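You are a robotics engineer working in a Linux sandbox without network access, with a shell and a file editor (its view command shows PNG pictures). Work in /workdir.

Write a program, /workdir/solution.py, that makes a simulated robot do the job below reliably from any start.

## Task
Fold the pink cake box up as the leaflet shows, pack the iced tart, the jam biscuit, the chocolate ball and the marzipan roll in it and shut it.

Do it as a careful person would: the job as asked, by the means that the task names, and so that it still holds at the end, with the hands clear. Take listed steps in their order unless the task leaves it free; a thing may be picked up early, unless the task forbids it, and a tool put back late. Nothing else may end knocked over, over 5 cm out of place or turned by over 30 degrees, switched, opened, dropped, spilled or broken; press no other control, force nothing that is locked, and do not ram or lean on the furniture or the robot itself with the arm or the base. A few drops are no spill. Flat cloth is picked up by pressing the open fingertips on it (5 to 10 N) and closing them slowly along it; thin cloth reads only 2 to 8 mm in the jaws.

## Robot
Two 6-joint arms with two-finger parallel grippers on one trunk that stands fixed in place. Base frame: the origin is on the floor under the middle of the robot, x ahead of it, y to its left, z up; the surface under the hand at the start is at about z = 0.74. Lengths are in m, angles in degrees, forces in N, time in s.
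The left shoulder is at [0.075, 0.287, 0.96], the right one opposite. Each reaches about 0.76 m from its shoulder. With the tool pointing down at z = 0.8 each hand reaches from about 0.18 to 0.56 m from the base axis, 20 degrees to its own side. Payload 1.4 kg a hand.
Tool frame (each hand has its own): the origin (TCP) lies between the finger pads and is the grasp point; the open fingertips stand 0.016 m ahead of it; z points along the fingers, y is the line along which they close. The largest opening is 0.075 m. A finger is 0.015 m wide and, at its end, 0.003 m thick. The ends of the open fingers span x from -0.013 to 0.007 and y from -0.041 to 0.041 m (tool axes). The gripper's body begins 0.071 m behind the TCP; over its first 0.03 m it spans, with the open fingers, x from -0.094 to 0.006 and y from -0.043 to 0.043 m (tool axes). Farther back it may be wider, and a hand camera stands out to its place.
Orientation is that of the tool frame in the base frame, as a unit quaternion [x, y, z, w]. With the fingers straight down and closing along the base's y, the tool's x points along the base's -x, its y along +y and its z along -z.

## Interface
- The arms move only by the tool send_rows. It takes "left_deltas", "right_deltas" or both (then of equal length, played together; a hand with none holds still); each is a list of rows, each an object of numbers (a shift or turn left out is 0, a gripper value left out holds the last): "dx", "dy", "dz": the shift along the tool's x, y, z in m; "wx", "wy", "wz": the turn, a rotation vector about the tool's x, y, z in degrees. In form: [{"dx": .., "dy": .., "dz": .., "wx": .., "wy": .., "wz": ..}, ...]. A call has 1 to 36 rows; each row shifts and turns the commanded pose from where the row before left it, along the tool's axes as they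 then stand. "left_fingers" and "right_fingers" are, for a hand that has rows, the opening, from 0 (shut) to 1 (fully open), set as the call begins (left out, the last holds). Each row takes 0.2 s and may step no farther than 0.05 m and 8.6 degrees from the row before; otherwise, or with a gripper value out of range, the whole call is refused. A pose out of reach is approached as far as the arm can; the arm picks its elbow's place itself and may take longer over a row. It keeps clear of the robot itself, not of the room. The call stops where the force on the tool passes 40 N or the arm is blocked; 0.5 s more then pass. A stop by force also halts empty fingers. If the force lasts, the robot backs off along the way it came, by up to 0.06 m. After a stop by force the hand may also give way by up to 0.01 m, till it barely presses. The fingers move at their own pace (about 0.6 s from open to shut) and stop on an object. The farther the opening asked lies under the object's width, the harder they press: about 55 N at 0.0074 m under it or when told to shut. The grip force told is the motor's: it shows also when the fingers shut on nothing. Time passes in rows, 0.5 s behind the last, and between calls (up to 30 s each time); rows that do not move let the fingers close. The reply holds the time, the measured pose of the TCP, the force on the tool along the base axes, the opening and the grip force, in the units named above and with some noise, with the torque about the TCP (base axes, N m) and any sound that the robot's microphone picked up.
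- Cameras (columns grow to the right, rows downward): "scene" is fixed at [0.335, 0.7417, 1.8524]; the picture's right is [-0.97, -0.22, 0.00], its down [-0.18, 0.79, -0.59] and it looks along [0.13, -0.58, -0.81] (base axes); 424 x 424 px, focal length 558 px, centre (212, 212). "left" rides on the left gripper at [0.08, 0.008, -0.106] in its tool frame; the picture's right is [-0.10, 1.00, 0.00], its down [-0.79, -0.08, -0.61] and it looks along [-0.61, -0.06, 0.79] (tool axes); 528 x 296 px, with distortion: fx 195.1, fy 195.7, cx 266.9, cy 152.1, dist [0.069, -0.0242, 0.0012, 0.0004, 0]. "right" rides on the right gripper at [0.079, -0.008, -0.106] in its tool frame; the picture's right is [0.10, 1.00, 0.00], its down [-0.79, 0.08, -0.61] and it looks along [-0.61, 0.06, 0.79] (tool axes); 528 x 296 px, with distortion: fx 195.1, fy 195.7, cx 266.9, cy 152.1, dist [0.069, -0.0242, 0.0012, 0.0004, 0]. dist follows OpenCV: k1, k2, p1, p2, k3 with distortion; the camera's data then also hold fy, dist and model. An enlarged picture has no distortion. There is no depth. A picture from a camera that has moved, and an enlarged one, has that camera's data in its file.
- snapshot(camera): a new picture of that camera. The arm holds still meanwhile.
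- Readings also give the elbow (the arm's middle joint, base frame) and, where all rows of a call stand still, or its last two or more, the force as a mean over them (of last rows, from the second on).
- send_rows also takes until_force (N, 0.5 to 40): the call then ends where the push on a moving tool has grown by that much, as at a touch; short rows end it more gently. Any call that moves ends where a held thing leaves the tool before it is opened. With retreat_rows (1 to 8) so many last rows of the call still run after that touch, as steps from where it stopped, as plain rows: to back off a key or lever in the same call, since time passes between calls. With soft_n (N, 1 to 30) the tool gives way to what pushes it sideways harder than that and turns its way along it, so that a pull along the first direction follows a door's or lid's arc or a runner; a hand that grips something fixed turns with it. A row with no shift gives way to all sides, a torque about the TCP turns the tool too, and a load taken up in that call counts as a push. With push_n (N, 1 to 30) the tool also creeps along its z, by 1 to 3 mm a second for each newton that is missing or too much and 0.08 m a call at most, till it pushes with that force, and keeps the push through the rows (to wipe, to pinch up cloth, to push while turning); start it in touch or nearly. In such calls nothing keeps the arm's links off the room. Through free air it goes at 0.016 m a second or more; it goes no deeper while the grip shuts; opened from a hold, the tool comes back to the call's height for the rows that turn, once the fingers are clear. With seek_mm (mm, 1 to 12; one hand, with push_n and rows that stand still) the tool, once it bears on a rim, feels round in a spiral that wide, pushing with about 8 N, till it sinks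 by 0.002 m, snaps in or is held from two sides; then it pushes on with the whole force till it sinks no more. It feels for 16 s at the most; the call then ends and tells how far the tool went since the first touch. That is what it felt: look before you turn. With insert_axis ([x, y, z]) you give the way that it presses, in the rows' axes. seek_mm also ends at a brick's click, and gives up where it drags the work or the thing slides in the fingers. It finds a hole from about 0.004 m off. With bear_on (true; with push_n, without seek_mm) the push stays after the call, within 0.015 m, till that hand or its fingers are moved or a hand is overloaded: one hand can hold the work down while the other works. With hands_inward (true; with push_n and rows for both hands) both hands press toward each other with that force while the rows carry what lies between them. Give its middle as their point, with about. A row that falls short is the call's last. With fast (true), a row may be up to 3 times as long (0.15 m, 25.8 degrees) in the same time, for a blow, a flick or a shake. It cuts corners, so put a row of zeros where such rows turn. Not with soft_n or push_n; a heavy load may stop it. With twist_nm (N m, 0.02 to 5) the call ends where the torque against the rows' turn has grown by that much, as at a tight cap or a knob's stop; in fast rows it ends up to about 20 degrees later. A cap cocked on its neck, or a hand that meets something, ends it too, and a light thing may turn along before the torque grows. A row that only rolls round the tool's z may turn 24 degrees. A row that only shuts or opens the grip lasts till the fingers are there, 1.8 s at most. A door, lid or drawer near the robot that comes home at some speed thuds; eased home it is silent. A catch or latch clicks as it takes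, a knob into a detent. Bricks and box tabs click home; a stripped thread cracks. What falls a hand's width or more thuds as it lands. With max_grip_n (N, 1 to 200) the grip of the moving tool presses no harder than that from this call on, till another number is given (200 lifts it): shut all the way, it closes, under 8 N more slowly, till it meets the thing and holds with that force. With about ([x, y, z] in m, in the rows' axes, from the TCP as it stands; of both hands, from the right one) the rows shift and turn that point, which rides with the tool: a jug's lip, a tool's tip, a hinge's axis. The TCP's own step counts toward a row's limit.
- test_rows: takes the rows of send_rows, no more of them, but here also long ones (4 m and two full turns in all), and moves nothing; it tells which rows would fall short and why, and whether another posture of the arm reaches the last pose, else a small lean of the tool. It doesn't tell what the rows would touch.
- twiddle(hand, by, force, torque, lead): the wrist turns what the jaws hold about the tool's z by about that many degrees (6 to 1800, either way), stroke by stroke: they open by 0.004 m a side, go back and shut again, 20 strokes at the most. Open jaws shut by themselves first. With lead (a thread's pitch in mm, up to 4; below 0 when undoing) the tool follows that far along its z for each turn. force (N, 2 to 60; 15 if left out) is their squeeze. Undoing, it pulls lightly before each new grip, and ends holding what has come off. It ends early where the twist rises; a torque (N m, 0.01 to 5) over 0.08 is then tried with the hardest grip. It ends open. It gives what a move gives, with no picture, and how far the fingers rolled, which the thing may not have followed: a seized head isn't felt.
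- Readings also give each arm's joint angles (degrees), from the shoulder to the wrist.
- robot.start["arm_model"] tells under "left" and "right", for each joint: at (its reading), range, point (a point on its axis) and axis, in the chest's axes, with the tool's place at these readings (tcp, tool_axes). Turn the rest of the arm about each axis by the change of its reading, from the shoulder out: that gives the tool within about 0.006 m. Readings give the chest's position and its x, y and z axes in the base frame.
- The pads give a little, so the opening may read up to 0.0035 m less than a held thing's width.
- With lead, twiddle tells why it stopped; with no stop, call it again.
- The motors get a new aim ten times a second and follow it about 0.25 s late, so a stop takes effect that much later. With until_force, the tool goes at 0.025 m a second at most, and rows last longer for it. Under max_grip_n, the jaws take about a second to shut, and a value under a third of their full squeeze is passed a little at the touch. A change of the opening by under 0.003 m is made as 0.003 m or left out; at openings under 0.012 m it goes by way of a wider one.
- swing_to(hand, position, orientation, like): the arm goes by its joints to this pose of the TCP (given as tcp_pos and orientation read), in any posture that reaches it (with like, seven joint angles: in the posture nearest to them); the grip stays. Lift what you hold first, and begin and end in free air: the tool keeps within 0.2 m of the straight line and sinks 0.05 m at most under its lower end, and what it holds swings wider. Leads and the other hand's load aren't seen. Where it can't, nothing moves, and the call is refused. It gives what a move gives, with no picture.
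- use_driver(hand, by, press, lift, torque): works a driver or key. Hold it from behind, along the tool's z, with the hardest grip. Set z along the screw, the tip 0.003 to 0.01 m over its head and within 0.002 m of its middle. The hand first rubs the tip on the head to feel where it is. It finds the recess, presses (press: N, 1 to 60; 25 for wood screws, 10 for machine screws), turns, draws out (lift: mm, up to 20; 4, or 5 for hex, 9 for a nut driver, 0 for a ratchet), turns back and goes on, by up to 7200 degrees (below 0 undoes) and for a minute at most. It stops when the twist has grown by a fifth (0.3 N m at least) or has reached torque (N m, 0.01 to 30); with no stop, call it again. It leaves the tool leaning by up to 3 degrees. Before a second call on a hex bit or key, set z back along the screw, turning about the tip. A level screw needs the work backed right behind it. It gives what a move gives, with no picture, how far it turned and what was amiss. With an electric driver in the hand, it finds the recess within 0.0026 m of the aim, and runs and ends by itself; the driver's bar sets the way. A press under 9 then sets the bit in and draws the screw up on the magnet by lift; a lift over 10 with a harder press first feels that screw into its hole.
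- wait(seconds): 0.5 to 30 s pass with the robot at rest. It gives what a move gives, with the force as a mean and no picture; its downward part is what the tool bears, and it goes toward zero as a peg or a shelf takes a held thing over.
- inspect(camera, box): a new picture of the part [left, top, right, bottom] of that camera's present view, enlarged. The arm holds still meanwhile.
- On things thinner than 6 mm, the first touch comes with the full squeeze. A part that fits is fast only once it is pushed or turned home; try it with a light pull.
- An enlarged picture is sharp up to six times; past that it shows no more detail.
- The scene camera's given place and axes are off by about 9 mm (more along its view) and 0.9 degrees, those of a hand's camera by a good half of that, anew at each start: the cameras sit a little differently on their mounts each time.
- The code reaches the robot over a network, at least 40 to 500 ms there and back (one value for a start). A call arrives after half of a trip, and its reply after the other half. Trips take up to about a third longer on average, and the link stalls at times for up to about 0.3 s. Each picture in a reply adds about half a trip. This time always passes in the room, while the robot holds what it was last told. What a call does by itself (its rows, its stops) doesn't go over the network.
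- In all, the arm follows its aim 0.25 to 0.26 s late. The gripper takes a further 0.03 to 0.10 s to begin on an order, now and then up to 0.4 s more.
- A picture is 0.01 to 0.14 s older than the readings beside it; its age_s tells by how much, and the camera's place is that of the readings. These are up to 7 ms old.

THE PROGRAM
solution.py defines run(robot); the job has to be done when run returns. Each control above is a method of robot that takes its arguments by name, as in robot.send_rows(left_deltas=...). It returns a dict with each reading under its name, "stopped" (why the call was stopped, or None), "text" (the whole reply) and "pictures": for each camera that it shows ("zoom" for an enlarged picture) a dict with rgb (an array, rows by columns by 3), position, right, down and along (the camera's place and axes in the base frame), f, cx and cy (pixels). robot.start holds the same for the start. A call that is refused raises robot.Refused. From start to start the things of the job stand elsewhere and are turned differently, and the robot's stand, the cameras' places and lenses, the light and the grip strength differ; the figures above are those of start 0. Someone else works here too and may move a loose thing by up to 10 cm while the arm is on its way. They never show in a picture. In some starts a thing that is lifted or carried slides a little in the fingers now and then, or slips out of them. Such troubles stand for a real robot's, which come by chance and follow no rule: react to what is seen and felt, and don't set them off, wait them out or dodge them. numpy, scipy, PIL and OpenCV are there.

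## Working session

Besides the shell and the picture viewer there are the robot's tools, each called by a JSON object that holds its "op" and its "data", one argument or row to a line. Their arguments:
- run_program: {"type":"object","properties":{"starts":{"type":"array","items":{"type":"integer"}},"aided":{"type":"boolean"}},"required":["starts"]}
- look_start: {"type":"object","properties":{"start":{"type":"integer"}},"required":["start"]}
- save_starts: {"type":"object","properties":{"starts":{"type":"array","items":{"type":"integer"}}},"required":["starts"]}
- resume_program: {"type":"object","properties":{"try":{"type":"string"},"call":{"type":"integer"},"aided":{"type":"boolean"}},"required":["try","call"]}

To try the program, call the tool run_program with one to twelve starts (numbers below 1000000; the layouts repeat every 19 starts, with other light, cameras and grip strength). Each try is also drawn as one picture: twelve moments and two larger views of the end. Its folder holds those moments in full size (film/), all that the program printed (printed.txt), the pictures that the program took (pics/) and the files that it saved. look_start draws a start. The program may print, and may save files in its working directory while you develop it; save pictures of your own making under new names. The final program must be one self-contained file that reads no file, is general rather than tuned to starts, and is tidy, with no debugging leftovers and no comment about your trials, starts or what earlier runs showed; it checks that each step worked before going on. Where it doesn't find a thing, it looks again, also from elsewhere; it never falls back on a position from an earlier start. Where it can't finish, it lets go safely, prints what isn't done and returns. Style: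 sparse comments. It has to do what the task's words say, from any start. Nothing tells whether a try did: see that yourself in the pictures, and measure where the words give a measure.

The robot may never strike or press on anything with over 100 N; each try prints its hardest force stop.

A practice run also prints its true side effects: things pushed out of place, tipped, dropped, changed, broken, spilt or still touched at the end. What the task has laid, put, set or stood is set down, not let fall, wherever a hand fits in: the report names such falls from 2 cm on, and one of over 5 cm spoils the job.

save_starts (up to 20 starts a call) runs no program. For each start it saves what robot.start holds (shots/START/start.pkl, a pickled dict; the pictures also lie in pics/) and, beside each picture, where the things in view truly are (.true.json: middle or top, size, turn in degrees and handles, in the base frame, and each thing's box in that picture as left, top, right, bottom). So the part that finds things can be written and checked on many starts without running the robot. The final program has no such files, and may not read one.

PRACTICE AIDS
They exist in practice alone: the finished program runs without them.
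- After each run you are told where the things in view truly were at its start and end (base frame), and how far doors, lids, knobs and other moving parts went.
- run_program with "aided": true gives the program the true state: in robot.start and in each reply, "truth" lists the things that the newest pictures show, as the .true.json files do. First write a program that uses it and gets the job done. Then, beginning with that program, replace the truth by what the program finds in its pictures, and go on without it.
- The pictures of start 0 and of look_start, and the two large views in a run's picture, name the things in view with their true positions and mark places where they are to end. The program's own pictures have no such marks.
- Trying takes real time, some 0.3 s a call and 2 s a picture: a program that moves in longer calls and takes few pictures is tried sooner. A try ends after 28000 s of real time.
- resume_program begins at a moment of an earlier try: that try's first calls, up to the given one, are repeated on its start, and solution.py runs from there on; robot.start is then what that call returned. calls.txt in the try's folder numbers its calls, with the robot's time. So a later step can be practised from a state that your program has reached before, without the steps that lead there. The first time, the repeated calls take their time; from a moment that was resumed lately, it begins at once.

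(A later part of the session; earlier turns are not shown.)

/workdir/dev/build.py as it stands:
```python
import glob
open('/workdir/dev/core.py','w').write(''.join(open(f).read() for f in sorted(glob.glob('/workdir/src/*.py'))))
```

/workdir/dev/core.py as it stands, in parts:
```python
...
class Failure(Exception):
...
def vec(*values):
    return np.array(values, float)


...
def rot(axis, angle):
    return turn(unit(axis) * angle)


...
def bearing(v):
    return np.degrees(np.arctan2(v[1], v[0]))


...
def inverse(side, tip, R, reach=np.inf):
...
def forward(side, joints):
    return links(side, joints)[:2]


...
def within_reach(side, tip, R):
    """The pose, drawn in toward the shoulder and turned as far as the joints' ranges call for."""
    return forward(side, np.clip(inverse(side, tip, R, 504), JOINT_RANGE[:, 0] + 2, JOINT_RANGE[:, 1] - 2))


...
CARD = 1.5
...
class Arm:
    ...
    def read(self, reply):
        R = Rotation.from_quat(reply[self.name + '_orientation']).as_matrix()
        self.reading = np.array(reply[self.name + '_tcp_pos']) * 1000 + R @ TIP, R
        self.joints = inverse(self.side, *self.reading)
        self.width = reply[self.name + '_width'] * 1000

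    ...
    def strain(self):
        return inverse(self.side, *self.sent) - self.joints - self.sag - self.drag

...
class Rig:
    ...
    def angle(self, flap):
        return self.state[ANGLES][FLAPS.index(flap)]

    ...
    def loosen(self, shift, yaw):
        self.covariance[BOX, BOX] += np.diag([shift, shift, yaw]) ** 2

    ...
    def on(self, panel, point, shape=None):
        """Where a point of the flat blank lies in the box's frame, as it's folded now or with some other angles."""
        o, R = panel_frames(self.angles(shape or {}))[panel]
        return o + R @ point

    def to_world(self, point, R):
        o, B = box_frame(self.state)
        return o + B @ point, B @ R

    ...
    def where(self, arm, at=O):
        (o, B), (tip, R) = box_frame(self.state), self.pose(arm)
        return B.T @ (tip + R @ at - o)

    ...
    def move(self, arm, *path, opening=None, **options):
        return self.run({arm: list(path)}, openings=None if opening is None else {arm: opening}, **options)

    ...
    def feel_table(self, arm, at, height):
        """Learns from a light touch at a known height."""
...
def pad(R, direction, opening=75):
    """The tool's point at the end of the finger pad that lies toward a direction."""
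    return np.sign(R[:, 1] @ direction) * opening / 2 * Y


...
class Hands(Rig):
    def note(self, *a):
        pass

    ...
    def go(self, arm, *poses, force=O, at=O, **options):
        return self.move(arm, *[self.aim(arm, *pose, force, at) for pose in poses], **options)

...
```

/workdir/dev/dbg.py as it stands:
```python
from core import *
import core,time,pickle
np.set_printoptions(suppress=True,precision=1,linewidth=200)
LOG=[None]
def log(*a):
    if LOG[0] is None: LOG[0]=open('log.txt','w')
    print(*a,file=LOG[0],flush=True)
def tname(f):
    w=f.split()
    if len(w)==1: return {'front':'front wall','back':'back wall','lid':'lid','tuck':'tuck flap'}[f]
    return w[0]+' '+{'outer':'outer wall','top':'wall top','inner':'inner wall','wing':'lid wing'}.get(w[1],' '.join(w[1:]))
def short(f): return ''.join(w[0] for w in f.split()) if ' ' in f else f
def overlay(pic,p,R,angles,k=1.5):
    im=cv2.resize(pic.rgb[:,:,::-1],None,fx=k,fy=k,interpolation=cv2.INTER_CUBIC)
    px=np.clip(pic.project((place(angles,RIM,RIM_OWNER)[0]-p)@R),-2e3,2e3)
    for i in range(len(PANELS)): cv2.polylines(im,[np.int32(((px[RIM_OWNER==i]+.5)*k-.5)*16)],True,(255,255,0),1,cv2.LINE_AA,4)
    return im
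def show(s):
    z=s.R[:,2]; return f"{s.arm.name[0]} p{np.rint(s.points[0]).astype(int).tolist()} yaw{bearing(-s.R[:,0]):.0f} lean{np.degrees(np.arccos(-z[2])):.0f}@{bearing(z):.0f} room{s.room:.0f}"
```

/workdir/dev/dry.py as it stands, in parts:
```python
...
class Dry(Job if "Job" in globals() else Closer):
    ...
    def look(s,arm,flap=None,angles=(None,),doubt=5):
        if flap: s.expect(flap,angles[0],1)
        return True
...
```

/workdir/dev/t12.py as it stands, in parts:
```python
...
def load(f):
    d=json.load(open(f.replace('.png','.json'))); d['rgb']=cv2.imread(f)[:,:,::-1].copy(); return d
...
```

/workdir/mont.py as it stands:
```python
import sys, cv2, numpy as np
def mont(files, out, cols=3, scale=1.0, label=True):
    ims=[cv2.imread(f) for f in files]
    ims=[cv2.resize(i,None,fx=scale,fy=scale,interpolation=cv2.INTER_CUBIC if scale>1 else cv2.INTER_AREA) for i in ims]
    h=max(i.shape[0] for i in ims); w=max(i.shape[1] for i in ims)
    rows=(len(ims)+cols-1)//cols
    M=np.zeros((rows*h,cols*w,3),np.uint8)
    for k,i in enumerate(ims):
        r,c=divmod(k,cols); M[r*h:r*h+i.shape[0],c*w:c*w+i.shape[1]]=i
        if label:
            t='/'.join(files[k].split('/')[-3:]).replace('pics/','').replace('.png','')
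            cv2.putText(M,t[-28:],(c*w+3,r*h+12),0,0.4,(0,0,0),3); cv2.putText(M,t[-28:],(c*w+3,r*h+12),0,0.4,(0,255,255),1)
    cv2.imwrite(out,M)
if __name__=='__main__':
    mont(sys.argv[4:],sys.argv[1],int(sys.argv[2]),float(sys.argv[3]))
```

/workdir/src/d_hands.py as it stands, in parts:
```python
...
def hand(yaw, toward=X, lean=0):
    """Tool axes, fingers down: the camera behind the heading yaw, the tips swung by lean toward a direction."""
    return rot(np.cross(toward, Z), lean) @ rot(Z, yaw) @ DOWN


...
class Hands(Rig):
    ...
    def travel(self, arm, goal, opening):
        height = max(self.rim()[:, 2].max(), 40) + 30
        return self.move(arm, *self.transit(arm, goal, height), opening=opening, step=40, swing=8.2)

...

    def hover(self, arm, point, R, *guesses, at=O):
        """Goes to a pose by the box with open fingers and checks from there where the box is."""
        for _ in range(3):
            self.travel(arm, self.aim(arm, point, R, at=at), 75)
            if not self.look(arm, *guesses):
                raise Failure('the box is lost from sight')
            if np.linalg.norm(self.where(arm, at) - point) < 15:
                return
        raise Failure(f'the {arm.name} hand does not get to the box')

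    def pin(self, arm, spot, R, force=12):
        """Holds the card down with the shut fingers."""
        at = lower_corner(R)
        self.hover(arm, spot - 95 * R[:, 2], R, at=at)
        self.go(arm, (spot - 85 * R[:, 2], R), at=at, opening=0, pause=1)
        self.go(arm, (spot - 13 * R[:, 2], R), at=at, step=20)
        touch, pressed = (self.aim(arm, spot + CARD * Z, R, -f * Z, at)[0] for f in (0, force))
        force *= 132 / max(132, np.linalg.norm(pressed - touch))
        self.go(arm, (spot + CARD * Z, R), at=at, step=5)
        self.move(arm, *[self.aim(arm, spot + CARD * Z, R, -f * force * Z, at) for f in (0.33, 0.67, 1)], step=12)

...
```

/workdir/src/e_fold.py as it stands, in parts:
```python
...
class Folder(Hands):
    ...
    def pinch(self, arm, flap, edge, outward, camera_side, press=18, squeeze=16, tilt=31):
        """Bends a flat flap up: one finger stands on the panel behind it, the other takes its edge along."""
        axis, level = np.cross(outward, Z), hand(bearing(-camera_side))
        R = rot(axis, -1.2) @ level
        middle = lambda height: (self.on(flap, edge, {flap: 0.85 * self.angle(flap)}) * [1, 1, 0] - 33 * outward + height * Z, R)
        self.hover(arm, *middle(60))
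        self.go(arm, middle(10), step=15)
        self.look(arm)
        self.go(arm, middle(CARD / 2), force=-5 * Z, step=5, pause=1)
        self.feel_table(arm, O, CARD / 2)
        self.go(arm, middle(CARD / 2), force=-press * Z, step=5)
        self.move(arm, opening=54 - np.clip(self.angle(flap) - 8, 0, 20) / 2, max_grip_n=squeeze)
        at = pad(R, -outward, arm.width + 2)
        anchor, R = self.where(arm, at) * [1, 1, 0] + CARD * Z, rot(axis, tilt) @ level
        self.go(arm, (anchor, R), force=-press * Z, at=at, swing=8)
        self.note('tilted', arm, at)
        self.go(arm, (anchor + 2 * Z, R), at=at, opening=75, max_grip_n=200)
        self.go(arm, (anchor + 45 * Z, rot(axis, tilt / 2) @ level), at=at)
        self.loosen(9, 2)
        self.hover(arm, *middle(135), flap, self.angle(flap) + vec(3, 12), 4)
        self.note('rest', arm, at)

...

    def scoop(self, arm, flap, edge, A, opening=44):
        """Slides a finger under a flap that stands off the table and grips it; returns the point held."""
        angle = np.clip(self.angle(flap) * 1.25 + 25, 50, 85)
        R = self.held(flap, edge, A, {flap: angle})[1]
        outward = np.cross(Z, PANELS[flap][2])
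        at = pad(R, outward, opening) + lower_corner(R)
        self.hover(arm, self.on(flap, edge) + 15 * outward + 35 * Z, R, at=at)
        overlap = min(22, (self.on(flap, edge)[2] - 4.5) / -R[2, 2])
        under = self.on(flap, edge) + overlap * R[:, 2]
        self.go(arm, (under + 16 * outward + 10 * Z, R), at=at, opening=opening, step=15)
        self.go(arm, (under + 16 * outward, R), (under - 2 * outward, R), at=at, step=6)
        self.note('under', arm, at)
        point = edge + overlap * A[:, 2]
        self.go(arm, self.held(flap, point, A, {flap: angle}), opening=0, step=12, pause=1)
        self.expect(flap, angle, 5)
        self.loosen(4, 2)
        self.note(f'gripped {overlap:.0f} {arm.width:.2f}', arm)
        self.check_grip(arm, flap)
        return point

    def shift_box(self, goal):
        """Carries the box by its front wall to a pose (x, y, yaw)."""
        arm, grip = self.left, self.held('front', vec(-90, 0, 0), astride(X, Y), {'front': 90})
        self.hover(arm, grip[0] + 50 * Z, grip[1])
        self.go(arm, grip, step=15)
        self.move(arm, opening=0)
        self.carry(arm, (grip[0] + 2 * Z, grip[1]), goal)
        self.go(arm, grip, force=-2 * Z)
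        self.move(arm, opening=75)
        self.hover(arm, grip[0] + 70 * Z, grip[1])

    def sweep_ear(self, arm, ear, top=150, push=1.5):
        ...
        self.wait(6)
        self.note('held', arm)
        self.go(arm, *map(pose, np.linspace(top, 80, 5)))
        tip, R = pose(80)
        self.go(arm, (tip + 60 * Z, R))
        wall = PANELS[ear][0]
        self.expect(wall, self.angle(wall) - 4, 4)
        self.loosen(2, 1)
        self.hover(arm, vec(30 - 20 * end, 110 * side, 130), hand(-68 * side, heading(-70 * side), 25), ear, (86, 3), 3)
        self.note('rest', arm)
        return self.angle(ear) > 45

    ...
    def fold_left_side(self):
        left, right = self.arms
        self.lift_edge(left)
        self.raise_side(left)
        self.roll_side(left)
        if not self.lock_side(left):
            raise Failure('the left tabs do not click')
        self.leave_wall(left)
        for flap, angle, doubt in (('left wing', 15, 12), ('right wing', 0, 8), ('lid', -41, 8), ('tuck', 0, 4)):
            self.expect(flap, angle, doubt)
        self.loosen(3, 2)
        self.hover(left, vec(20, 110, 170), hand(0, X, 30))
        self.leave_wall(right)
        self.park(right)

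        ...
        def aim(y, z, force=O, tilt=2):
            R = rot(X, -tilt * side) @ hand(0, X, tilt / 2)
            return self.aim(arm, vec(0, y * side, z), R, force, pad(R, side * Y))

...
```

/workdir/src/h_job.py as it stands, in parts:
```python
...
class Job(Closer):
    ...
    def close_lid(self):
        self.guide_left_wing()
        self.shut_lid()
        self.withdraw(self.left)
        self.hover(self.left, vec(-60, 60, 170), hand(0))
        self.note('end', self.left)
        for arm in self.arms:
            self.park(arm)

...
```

```bash
cd /workdir; python3 - <<'E'
s=open('src/d_hands.py').read()
old=s[s.index("    def hover("):s.index("    def pin(")]
new='''    def peer(self, arm, point, R, *guesses, at=O):
        """Goes to a pose by the box with open fingers and looks at it from there."""
        self.travel(arm, within_reach(arm.side, *self.aim(arm, point, R, at=at)), 75)
        if not self.look(arm, *guesses):
            raise Failure('the box is lost from sight')

    def hover(self, arm, point, R, *guesses, at=O):
        """Peers until the box is found where it was expected."""
        for _ in range(3):
            self.peer(arm, point, R, *guesses, at=at)
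            if np.linalg.norm(self.where(arm, at) - point) < 15:
                return
        raise Failure(f'the {arm.name} hand does not get to the box')

'''
s=s.replace(old,new)
open('src/d_hands.py','w').write(s)
s=open('src/e_fold.py').read()
s=s.replace("self.hover(arm, *middle(135), flap","self.peer(arm, *middle(135), flap")
s=s.replace("self.hover(arm, grip[0] + 70 * Z, grip[1])","self.peer(arm, grip[0] + 70 * Z, grip[1])")
s=s.replace("self.hover(arm, vec(30 - 20 * end","self.peer(arm, vec(30 - 20 * end")
s=s.replace("self.hover(left, vec(20, 110, 170)","self.peer(left, vec(20, 110, 170)")
open('src/e_fold.py','w').write(s)
s=open('src/h_job.py').read()
s=s.replace("self.hover(self.left, vec(-60, 60, 170)","self.peer(self.left, vec(-60, 60, 170)")
open('src/h_job.py','w').write(s)
E
python3 dev/build.py; cd dev; cat > d10.py <<'E'
from dry import *
g=Dry(403,174,75,front=86); L=g.left
for h in (60,100,120,135):
  for lean in (0,10,-10):
    R=hand(bearing(X),X,lean); p=vec(180,92,h)
    q=inverse(1,*g.to_world(p,R)); print(h,lean,np.rint(q))
E
python3 d10.py
```

```text
60 0 [-20.  24. 115.  41.  90.  55.]
60 10 [-15.  19. 121.  35.  99.  59.]
60 -10 [-24.  30. 109.  48.  82.  50.]
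100 0 [-20.  19. 111.  50.  90.  55.]
100 10 [-15.  14. 117.  44.  99.  59.]
100 -10 [-24.  25. 105.  56.  82.  50.]
120 0 [-20.  17. 109.  54.  90.  55.]
120 10 [-15.  12. 114.  49.  99.  59.]
120 -10 [-24.  24. 103.  60.  82.  50.]
135 0 [-20.  16. 107.  57.  90.  55.]
135 10 [-15.  11. 112.  52.  99.  59.]
135 -10 [-24.  22. 101.  63.  82.  50.]
```

```bash
cd /workdir; tail -12 runs/063_start0/calls.txt | cut -c1-200; ls runs/063_start0/ov | tail -8; python3 mont.py m.png 2 1.0 runs/063_start0/ov/11[2-6].jpg
```

```text
106 167.0 s send_rows
107 168.8 s send_rows
108 169.0 s snapshot
109 170.3 s send_rows
110 171.6 s send_rows
111 173.1 s send_rows
112 173.3 s snapshot
113 174.7 s send_rows
114 174.8 s snapshot
115 176.3 s send_rows
116 176.4 s snapshot
117 176.7 s inspect
103.pkl
112.jpg
112.pkl
114.jpg
114.pkl
116.jpg
116.pkl
117z.jpg
```

View /workdir/m.png

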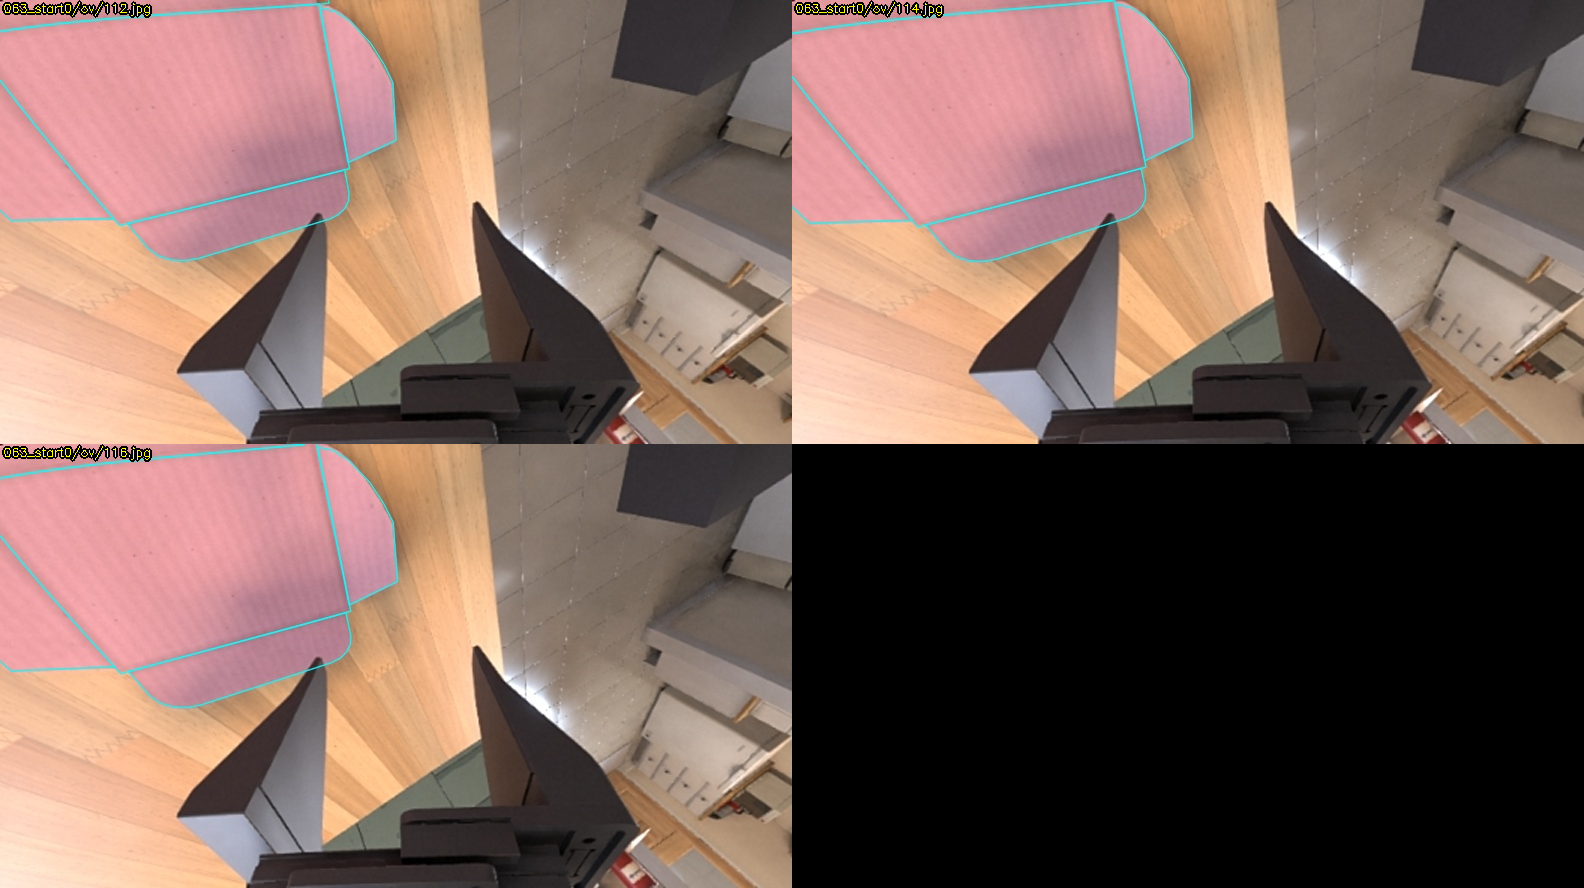

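```bash
cd /workdir/dev; cat > d11.py <<'E'
from harness import *
for n in (101,103,112,114,116):
    b,name,pic,a,T=pickle.load(open(f'/workdir/runs/063_start0/ov/{n:03d}.pkl','rb'))
    L=b['left']; print(n,'sag',L.sag,'strain',L.strain(),'off',b['state'][L.offsets],'cmd',L.command[0],'read',L.reading[0],'true',forward(1,L.joints+b['state'][L.offsets])[0])
E
python3 d11.py
```

```text
101 sag [-0.2 -0.8 -0.3  0.4  0.8 -0.2] strain [ 0.  0.  0. -0. -0.  0.] off [-0.  -0.4  1.3  0.  -0.8  0.6] cmd [367.7 373.5 802. ] read [367.3 371.8 797.4] true [361.1 365.8 795.6]
103 sag [-0.1 -1.  -0.3  0.5  0.9 -0.1] strain [ 0.  0.  0. -0. -0.  0.] off [ 0.2 -0.9  1.7 -0.1 -1.   0.2] cmd [370.2 376.1 749.7] read [370.4 376.7 749.2] true [362.3 368.8 749. ]
112 sag [ 0.  -0.4 -0.5  0.7  0.7  0.4] strain [-0.  0.  0.  0.  0.  0.] off [ 0.3 -0.9  1.8 -0.2 -1.   0.2] cmd [367.8 375.3 874.6] read [389.5 382.5 865.3] true [384.  375.9 865. ]
114 sag [ 0.  -0.6 -0.2  0.4  0.9  0.4] strain [ 0.  0.  0.  0.  0. -0.] off [ 0.3 -0.8  1.9 -0.3 -0.9  0.3] cmd [369.5 378.6 875.6] read [393.4 383.5 863. ] true [388.2 376.9 861.9]
116 sag [ 0.  -0.4 -0.7  0.6  0.7  0.6] strain [ 0.  0.  0.  0.  0. -0.] off [ 0.3 -0.8  1.9 -0.4 -0.9  0.3] cmd [369.8 378.8 875.9] read [390.9 385.5 862.5] true [386.2 378.3 861.4]
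```

```bash
cd /workdir/dev; cat > d11.py <<'E'
from harness import *
for n in (112,):
    b,name,pic,a,T=pickle.load(open(f'/workdir/runs/063_start0/ov/{n:03d}.pkl','rb'))
    L=b['left']; print(L.sent[0],L.drag,inverse(1,*L.command),inverse(1,*L.sent),L.joints, forward(1,inverse(1,*L.command))[0],forward(1,inverse(1,*L.command,REACH))[0])
E
python3 d11.py; grep -n "" /workdir/runs/063_start0/log.txt | tail -16 | head -8 | cut -c1-200
```

```text
[390.1 384.  868.9] [ 0.1  0.3 -0.3  0.2  0.2  0.2] [-12.3  44.5  70.8  91.9 104.8  65.6] [-12.3  43.8  70.3  87.  105.9  65.6] [-12.5  43.9  71.1  86.1 105.   65.1] [367.8 375.3 874.6] [367.8 375.3 874.6]
23:92 133s carried l [-49.8  27.   34.5] f [-0.9 -0.3 -0.5] w1 |  | [414 185  74] tilt1 [403 174  75]
24:94 137s over l [-30.8  27.4  17.1] f [ -1.3  -0.3 -10.3] w1 | front=144(90) lfe=-5(0) rfe=-5(0) | [413 179  75]  [403 174  75]
25:99 152s front done l [-55.7  29.4 117.5] f [0. 0. 0.] w75 | front=86(87) | [413 175  75]  [404 170  75]
26:== ck fold_front call 99 t 152.2
27:104 160s touch -1.2 |  | [413 175  75]  [403 171  74]
28:108 169s tilted l [182.2  58.1  -2.3] f [  0.3   1.9 -16.6] w55 | lw=18(0) | [412 175  74]  [403 171  74]
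29: in lift_flap
30:    self.pinch(self.left, flap, edge, outward, camera_side)
```

```bash
cd /workdir; python3 - <<'E'
s=open('src/e_fold.py').read()
old=s[s.index("        axis, level = np.cross(outward"):s.index("    def scoop(")]
new='''        tilted = lambda angle: rot(np.cross(outward, Z), angle) @ hand(bearing(-camera_side))
        middle = lambda height: self.on(flap, edge, {flap: 0.85 * self.angle(flap)}) * [1, 1, 0] - 33 * outward + height * Z
        R = tilted(-1.2)
        self.hover(arm, middle(60), R)
        self.go(arm, (middle(10), R), step=15)
        self.look(arm)
        self.go(arm, (middle(CARD / 2), R), force=-5 * Z, step=5, pause=1)
        self.feel_table(arm, O, CARD / 2)
        self.go(arm, (middle(CARD / 2), R), force=-press * Z, step=5)
        self.move(arm, opening=54 - np.clip(self.angle(flap) - 8, 0, 20) / 2, max_grip_n=squeeze)
        at = pad(R, -outward, arm.width + 2)
        anchor = self.where(arm, at) * [1, 1, 0] + CARD * Z
        self.go(arm, (anchor, tilted(tilt)), force=-press * Z, at=at, swing=8)
        self.note('tilted', arm, at)
        self.go(arm, (anchor + 2 * Z, tilted(tilt)), at=at, opening=75, max_grip_n=200)
        self.go(arm, (anchor + 45 * Z, tilted(tilt / 2)), at=at)
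        self.loosen(9, 2)
        self.peer(arm, middle(125), tilted(20), flap, self.angle(flap) + vec(3, 12), 4)
        self.note('rest', arm, at)

    def lift_flap(self, flap, edge, outward, camera_side, enough):
        for count in range(8):
            self.pinch(self.left, flap, edge, outward, camera_side)
            if self.angle(flap) > enough * min(1, 1.2 - count / 10):
                return
        raise Failure(f'the {flap} does not come off the table')

'''
s=s.replace(old,new)
open('src/e_fold.py','w').write(s)
E
python3 dev/build.py
```

```text
(no output)
```

{"op": "run_program", "data": {
  "starts": [0,13],
  "aided": true
}}

```text
start 0: the program ran to its end; ended at 833 s after 515 calls; force stops 0; side effects: cakebox lid is still touched; cakebox flap is still touched; picture: runs/064_start0/film.png
truly, at the start (base frame, m): pink cake box middle [0.407, 0.15, 0.741], turned -84.0 degrees; iced tart middle [0.486, -0.153, 0.756], turned -41.0 degrees; pink cake box inside top [0.411, 0.15, 0.742], turned -84.0 degrees; jam biscuit middle [0.558, -0.216, 0.756], turned -41.0 degrees; chocolate ball middle [0.407, -0.244, 0.759], turned -41.0 degrees; marzipan roll middle [0.48, -0.307, 0.756], turned -35.0 degrees; cake sheet middle [0.483, -0.23, 0.744], turned -41.0 degrees; pink cake box front wall middle [0.323, 0.141, 0.741], turned to 0.0 degrees (shut 90.0, open 0.0); pink cake box right front ear middle [0.337, 0.028, 0.741], turned to -0.0 degrees (shut 90.0, open 0.0); pink cake box left front ear middle [0.312, 0.254, 0.741], turned to -0.0 degrees (shut 90.0, open 0.0); pink cake box right inner wall middle [0.426, -0.022, 0.741], turned to 0.0 degrees (shut 90.0, open 0.0); pink cake box right outer wall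 middle [0.42, 0.034, 0.741], turned to -0.0 degrees (shut 90.0, open 0.0); pink cake box right wall top middle [0.423, 0.005, 0.741], turned to 0.0 degrees (shut 90.0, open 0.0); pink cake box left outer wall middle [0.394, 0.266, 0.741], turned to -0.0 degrees (shut 90.0, open 0.0); pink cake box left wall top middle [0.391, 0.294, 0.741], turned to 0.0 degrees (shut 90.0, open 0.0); pink cake box back wall middle [0.491, 0.159, 0.741], turned to -0.0 degrees (shut 90.0, open 0.0)
truly, at the end (base frame, m): pink cake box middle [0.328, 0.101, 0.741], turned -62.0 degrees; iced tart middle [0.371, 0.085, 0.754], turned -11.0 degrees; pink cake box inside top [0.332, 0.103, 0.742], turned -62.0 degrees; jam biscuit middle [0.302, 0.121, 0.754], turned -25.0 degrees; chocolate ball middle [0.334, 0.153, 0.757], turned 43.0 degrees; marzipan roll middle [0.319, 0.065, 0.754], turned 31.0 degrees; pink cake box tuck flap middle [0.3, 0.086, 0.839], turned to 133.3 degrees (shut 90.0, open 0.0); pink cake box right lid wing middle [0.366, 0.027, 0.813], turned to 87.6 degrees (shut 90.0, open 0.0); pink cake box lid middle [0.338, 0.106, 0.827], turned to 51.9 degrees (shut 90.0, open 0.0); pink cake box right wall top middle [0.37, 0.023, 0.793], turned to 88.4 degrees (shut 90.0, open 0.0); pink cake box right front ear middle [0.341, 0.007, 0.766], turned to 89.5 degrees (shut 90.0, open 0.0); pink cake box front wall middle [0.277, 0.074, 0.767], turned to 89.7 degrees (shut 90.0, open 0.0); pink cake box right inner wall middle [0.369, 0.025, 0.768], turned to 90.8 degrees (shut 90.0, open 0.0); pink cake box right outer wall middle [0.371, 0.021, 0.767], turned to 89.5 degrees (shut 90.0, open 0.0); pink cake box left lid wing middle [0.287, 0.174, 0.813], turned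 to 87.5 degrees (shut 90.0, open 0.0); pink cake box left wall top middle [0.287, 0.18, 0.793], turned to 86.8 degrees (shut 90.0, open 0.0)
truly, parts that move: pink cake box front wall turns from 90 (shut) to 0 (open) degrees: 0 at the start, 0 to 145.3 on the way, 89.7 at the end; pink cake box right front ear turns from 90 (shut) to 0 (open) degrees: -0 at the start, -9.4 to 146.5 on the way, 89.5 at the end; pink cake box left front ear turns from 90 (shut) to 0 (open) degrees: -0 at the start, -9.4 to 149.6 on the way, 89.5 at the end; pink cake box right inner wall turns from 90 (shut) to 0 (open) degrees: 0 at the start, -0.1 to 108.8 on the way, 90.8 at the end; pink cake box right outer wall turns from 90 (shut) to 0 (open) degrees: -0 at the start, -0 to 90.4 on the way, 89.5 at the end; pink cake box right wall top turns from 90 (shut) to 0 (open) degrees: 0 at the start, -0.1 to 90.1 on the way, 88.4 at the end; pink cake box left outer wall turns from 90 (shut) to 0 (open) degrees: -0 at the start, -0.5 to 89.7 on the way, 89.5 at the end; pink cake box left wall top turns from 90 (shut) to 0 (open) degrees: 0 at the start, 0 to 90.2 on the way, 86.8 at the end
FAILED in close_lid

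start 13: the program ran to its end; ended at 515 s after 275 calls; force stops 0; side effects: cakebox left back ear is still touched; picture: runs/064_start13/film.png
truly, at the start (base frame, m): pink cake box middle [0.364, 0.221, 0.741], turned -141.0 degrees; iced tart middle [0.468, -0.179, 0.756], turned -45.0 degrees; pink cake box inside top [0.366, 0.217, 0.742], turned -141.0 degrees; jam biscuit middle [0.536, -0.247, 0.756], turned -45.0 degrees; chocolate ball middle [0.384, -0.265, 0.759], turned -45.0 degrees; marzipan roll middle [0.452, -0.332, 0.756], turned -39.0 degrees; pink cake box right back ear middle [0.328, 0.084, 0.741], turned to 0.0 degrees (shut 90.0, open 0.0); pink cake box right outer wall middle [0.273, 0.146, 0.741], turned to -0.0 degrees (shut 90.0, open 0.0); pink cake box right wall top middle [0.251, 0.128, 0.741], turned to 0.0 degrees (shut 90.0, open 0.0); pink cake box right inner wall middle [0.23, 0.111, 0.741], turned to 0.0 degrees (shut 90.0, open 0.0); pink cake box back wall middle [0.417, 0.155, 0.741], turned to -0.0 degrees (shut 90.0, open 0.0); pink cake box right lid wing middle [0.393, 0.024, 0.741], turned to 0.0 degrees (shut 90.0, open 0.0); pink cake box right front ear middle [0.223, 0.212, 0.741], turned to -0.0 degrees (shut 90.0, open 0.0); pink cake box lid middle [0.47, 0.091, 0.741], turned to 0.0 degrees (shut 90.0, open 0.0); pink cake box front wall middle [0.31, 0.286, 0.741], turned to 0.0 degrees (shut 90.0, open 0.0); pink cake box left back ear middle [0.505, 0.229, 0.741], turned to 0.0 degrees (shut 90.0, open 0.0)
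truly, at the end (base frame, m): pink cake box middle [0.385, 0.216, 0.741], turned -89.0 degrees; iced tart middle [0.468, -0.179, 0.756], turned -45.0 degrees; pink cake box inside top [0.389, 0.216, 0.742], turned -89.0 degrees; jam biscuit middle [0.536, -0.247, 0.756], turned -45.0 degrees; chocolate ball middle [0.384, -0.265, 0.759], turned -45.0 degrees; marzipan roll middle [0.452, -0.332, 0.756], turned -39.0 degrees; pink cake box left back ear middle [0.417, 0.306, 0.767], turned to 89.5 degrees (shut 90.0, open 0.0); pink cake box left outer wall middle [0.383, 0.333, 0.741], turned to 0.2 degrees (shut 90.0, open 0.0); pink cake box left front ear middle [0.346, 0.305, 0.77], turned to 87.8 degrees (shut 90.0, open 0.0); pink cake box right inner wall middle [0.388, 0.081, 0.806], turned to 5.1 degrees (shut 90.0, open 0.0); pink cake box left wall top middle [0.382, 0.362, 0.741], turned to -0.0 degrees (shut 90.0, open 0.0); pink cake box right wall top middle [0.388, 0.086, 0.778], turned to 33.3 degrees (shut 90.0, open 0.0); pink cake box left inner wall middle [0.381, 0.389, 0.741], turned to -0.0 degrees (shut 90.0, open 0.0); pink cake box back wall middle [0.445, 0.218, 0.767], turned to 87.0 degrees (shut 90.0, open 0.0); pink cake box left lid wing middle [0.475, 0.317, 0.846], turned to 35.3 degrees (shut 90.0, open 0.0); pink cake box right outer wall middle [0.388, 0.106, 0.759], turned to 41.1 degrees (shut 90.0, open 0.0)
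truly, parts that move: pink cake box right back ear turns from 90 (shut) to 0 (open) degrees: 0 at the start, -0.9 to 147.2 on the way, 86.8 at the end; pink cake box right outer wall turns from 90 (shut) to 0 (open) degrees: -0 at the start, -0 to 75.6 on the way, 41.1 at the end; pink cake box right wall top turns from 90 (shut) to 0 (open) degrees: 0 at the start, 0 to 63.3 on the way, 33.3 at the end; pink cake box right inner wall turns from 90 (shut) to 0 (open) degrees: 0 at the start, 0 to 16.3 on the way, 5.1 at the end; pink cake box back wall turns from 90 (shut) to 0 (open) degrees: -0 at the start, -0.2 to 137.5 on the way, 87 at the end; pink cake box right lid wing turns from 90 (shut) to 0 (open) degrees: 0 at the start, 0 to 0.6 on the way, 0.5 at the end; pink cake box right front ear turns from 90 (shut) to 0 (open) degrees: -0 at the start, -8.9 to 144.3 on the way, 85.2 at the end; pink cake box lid turns from 90 (shut) to 0 (open) degrees: 0 at the start, -71.8 to 0.1 on the way, -37.3 at the end
FAILED in fold_right_side
```

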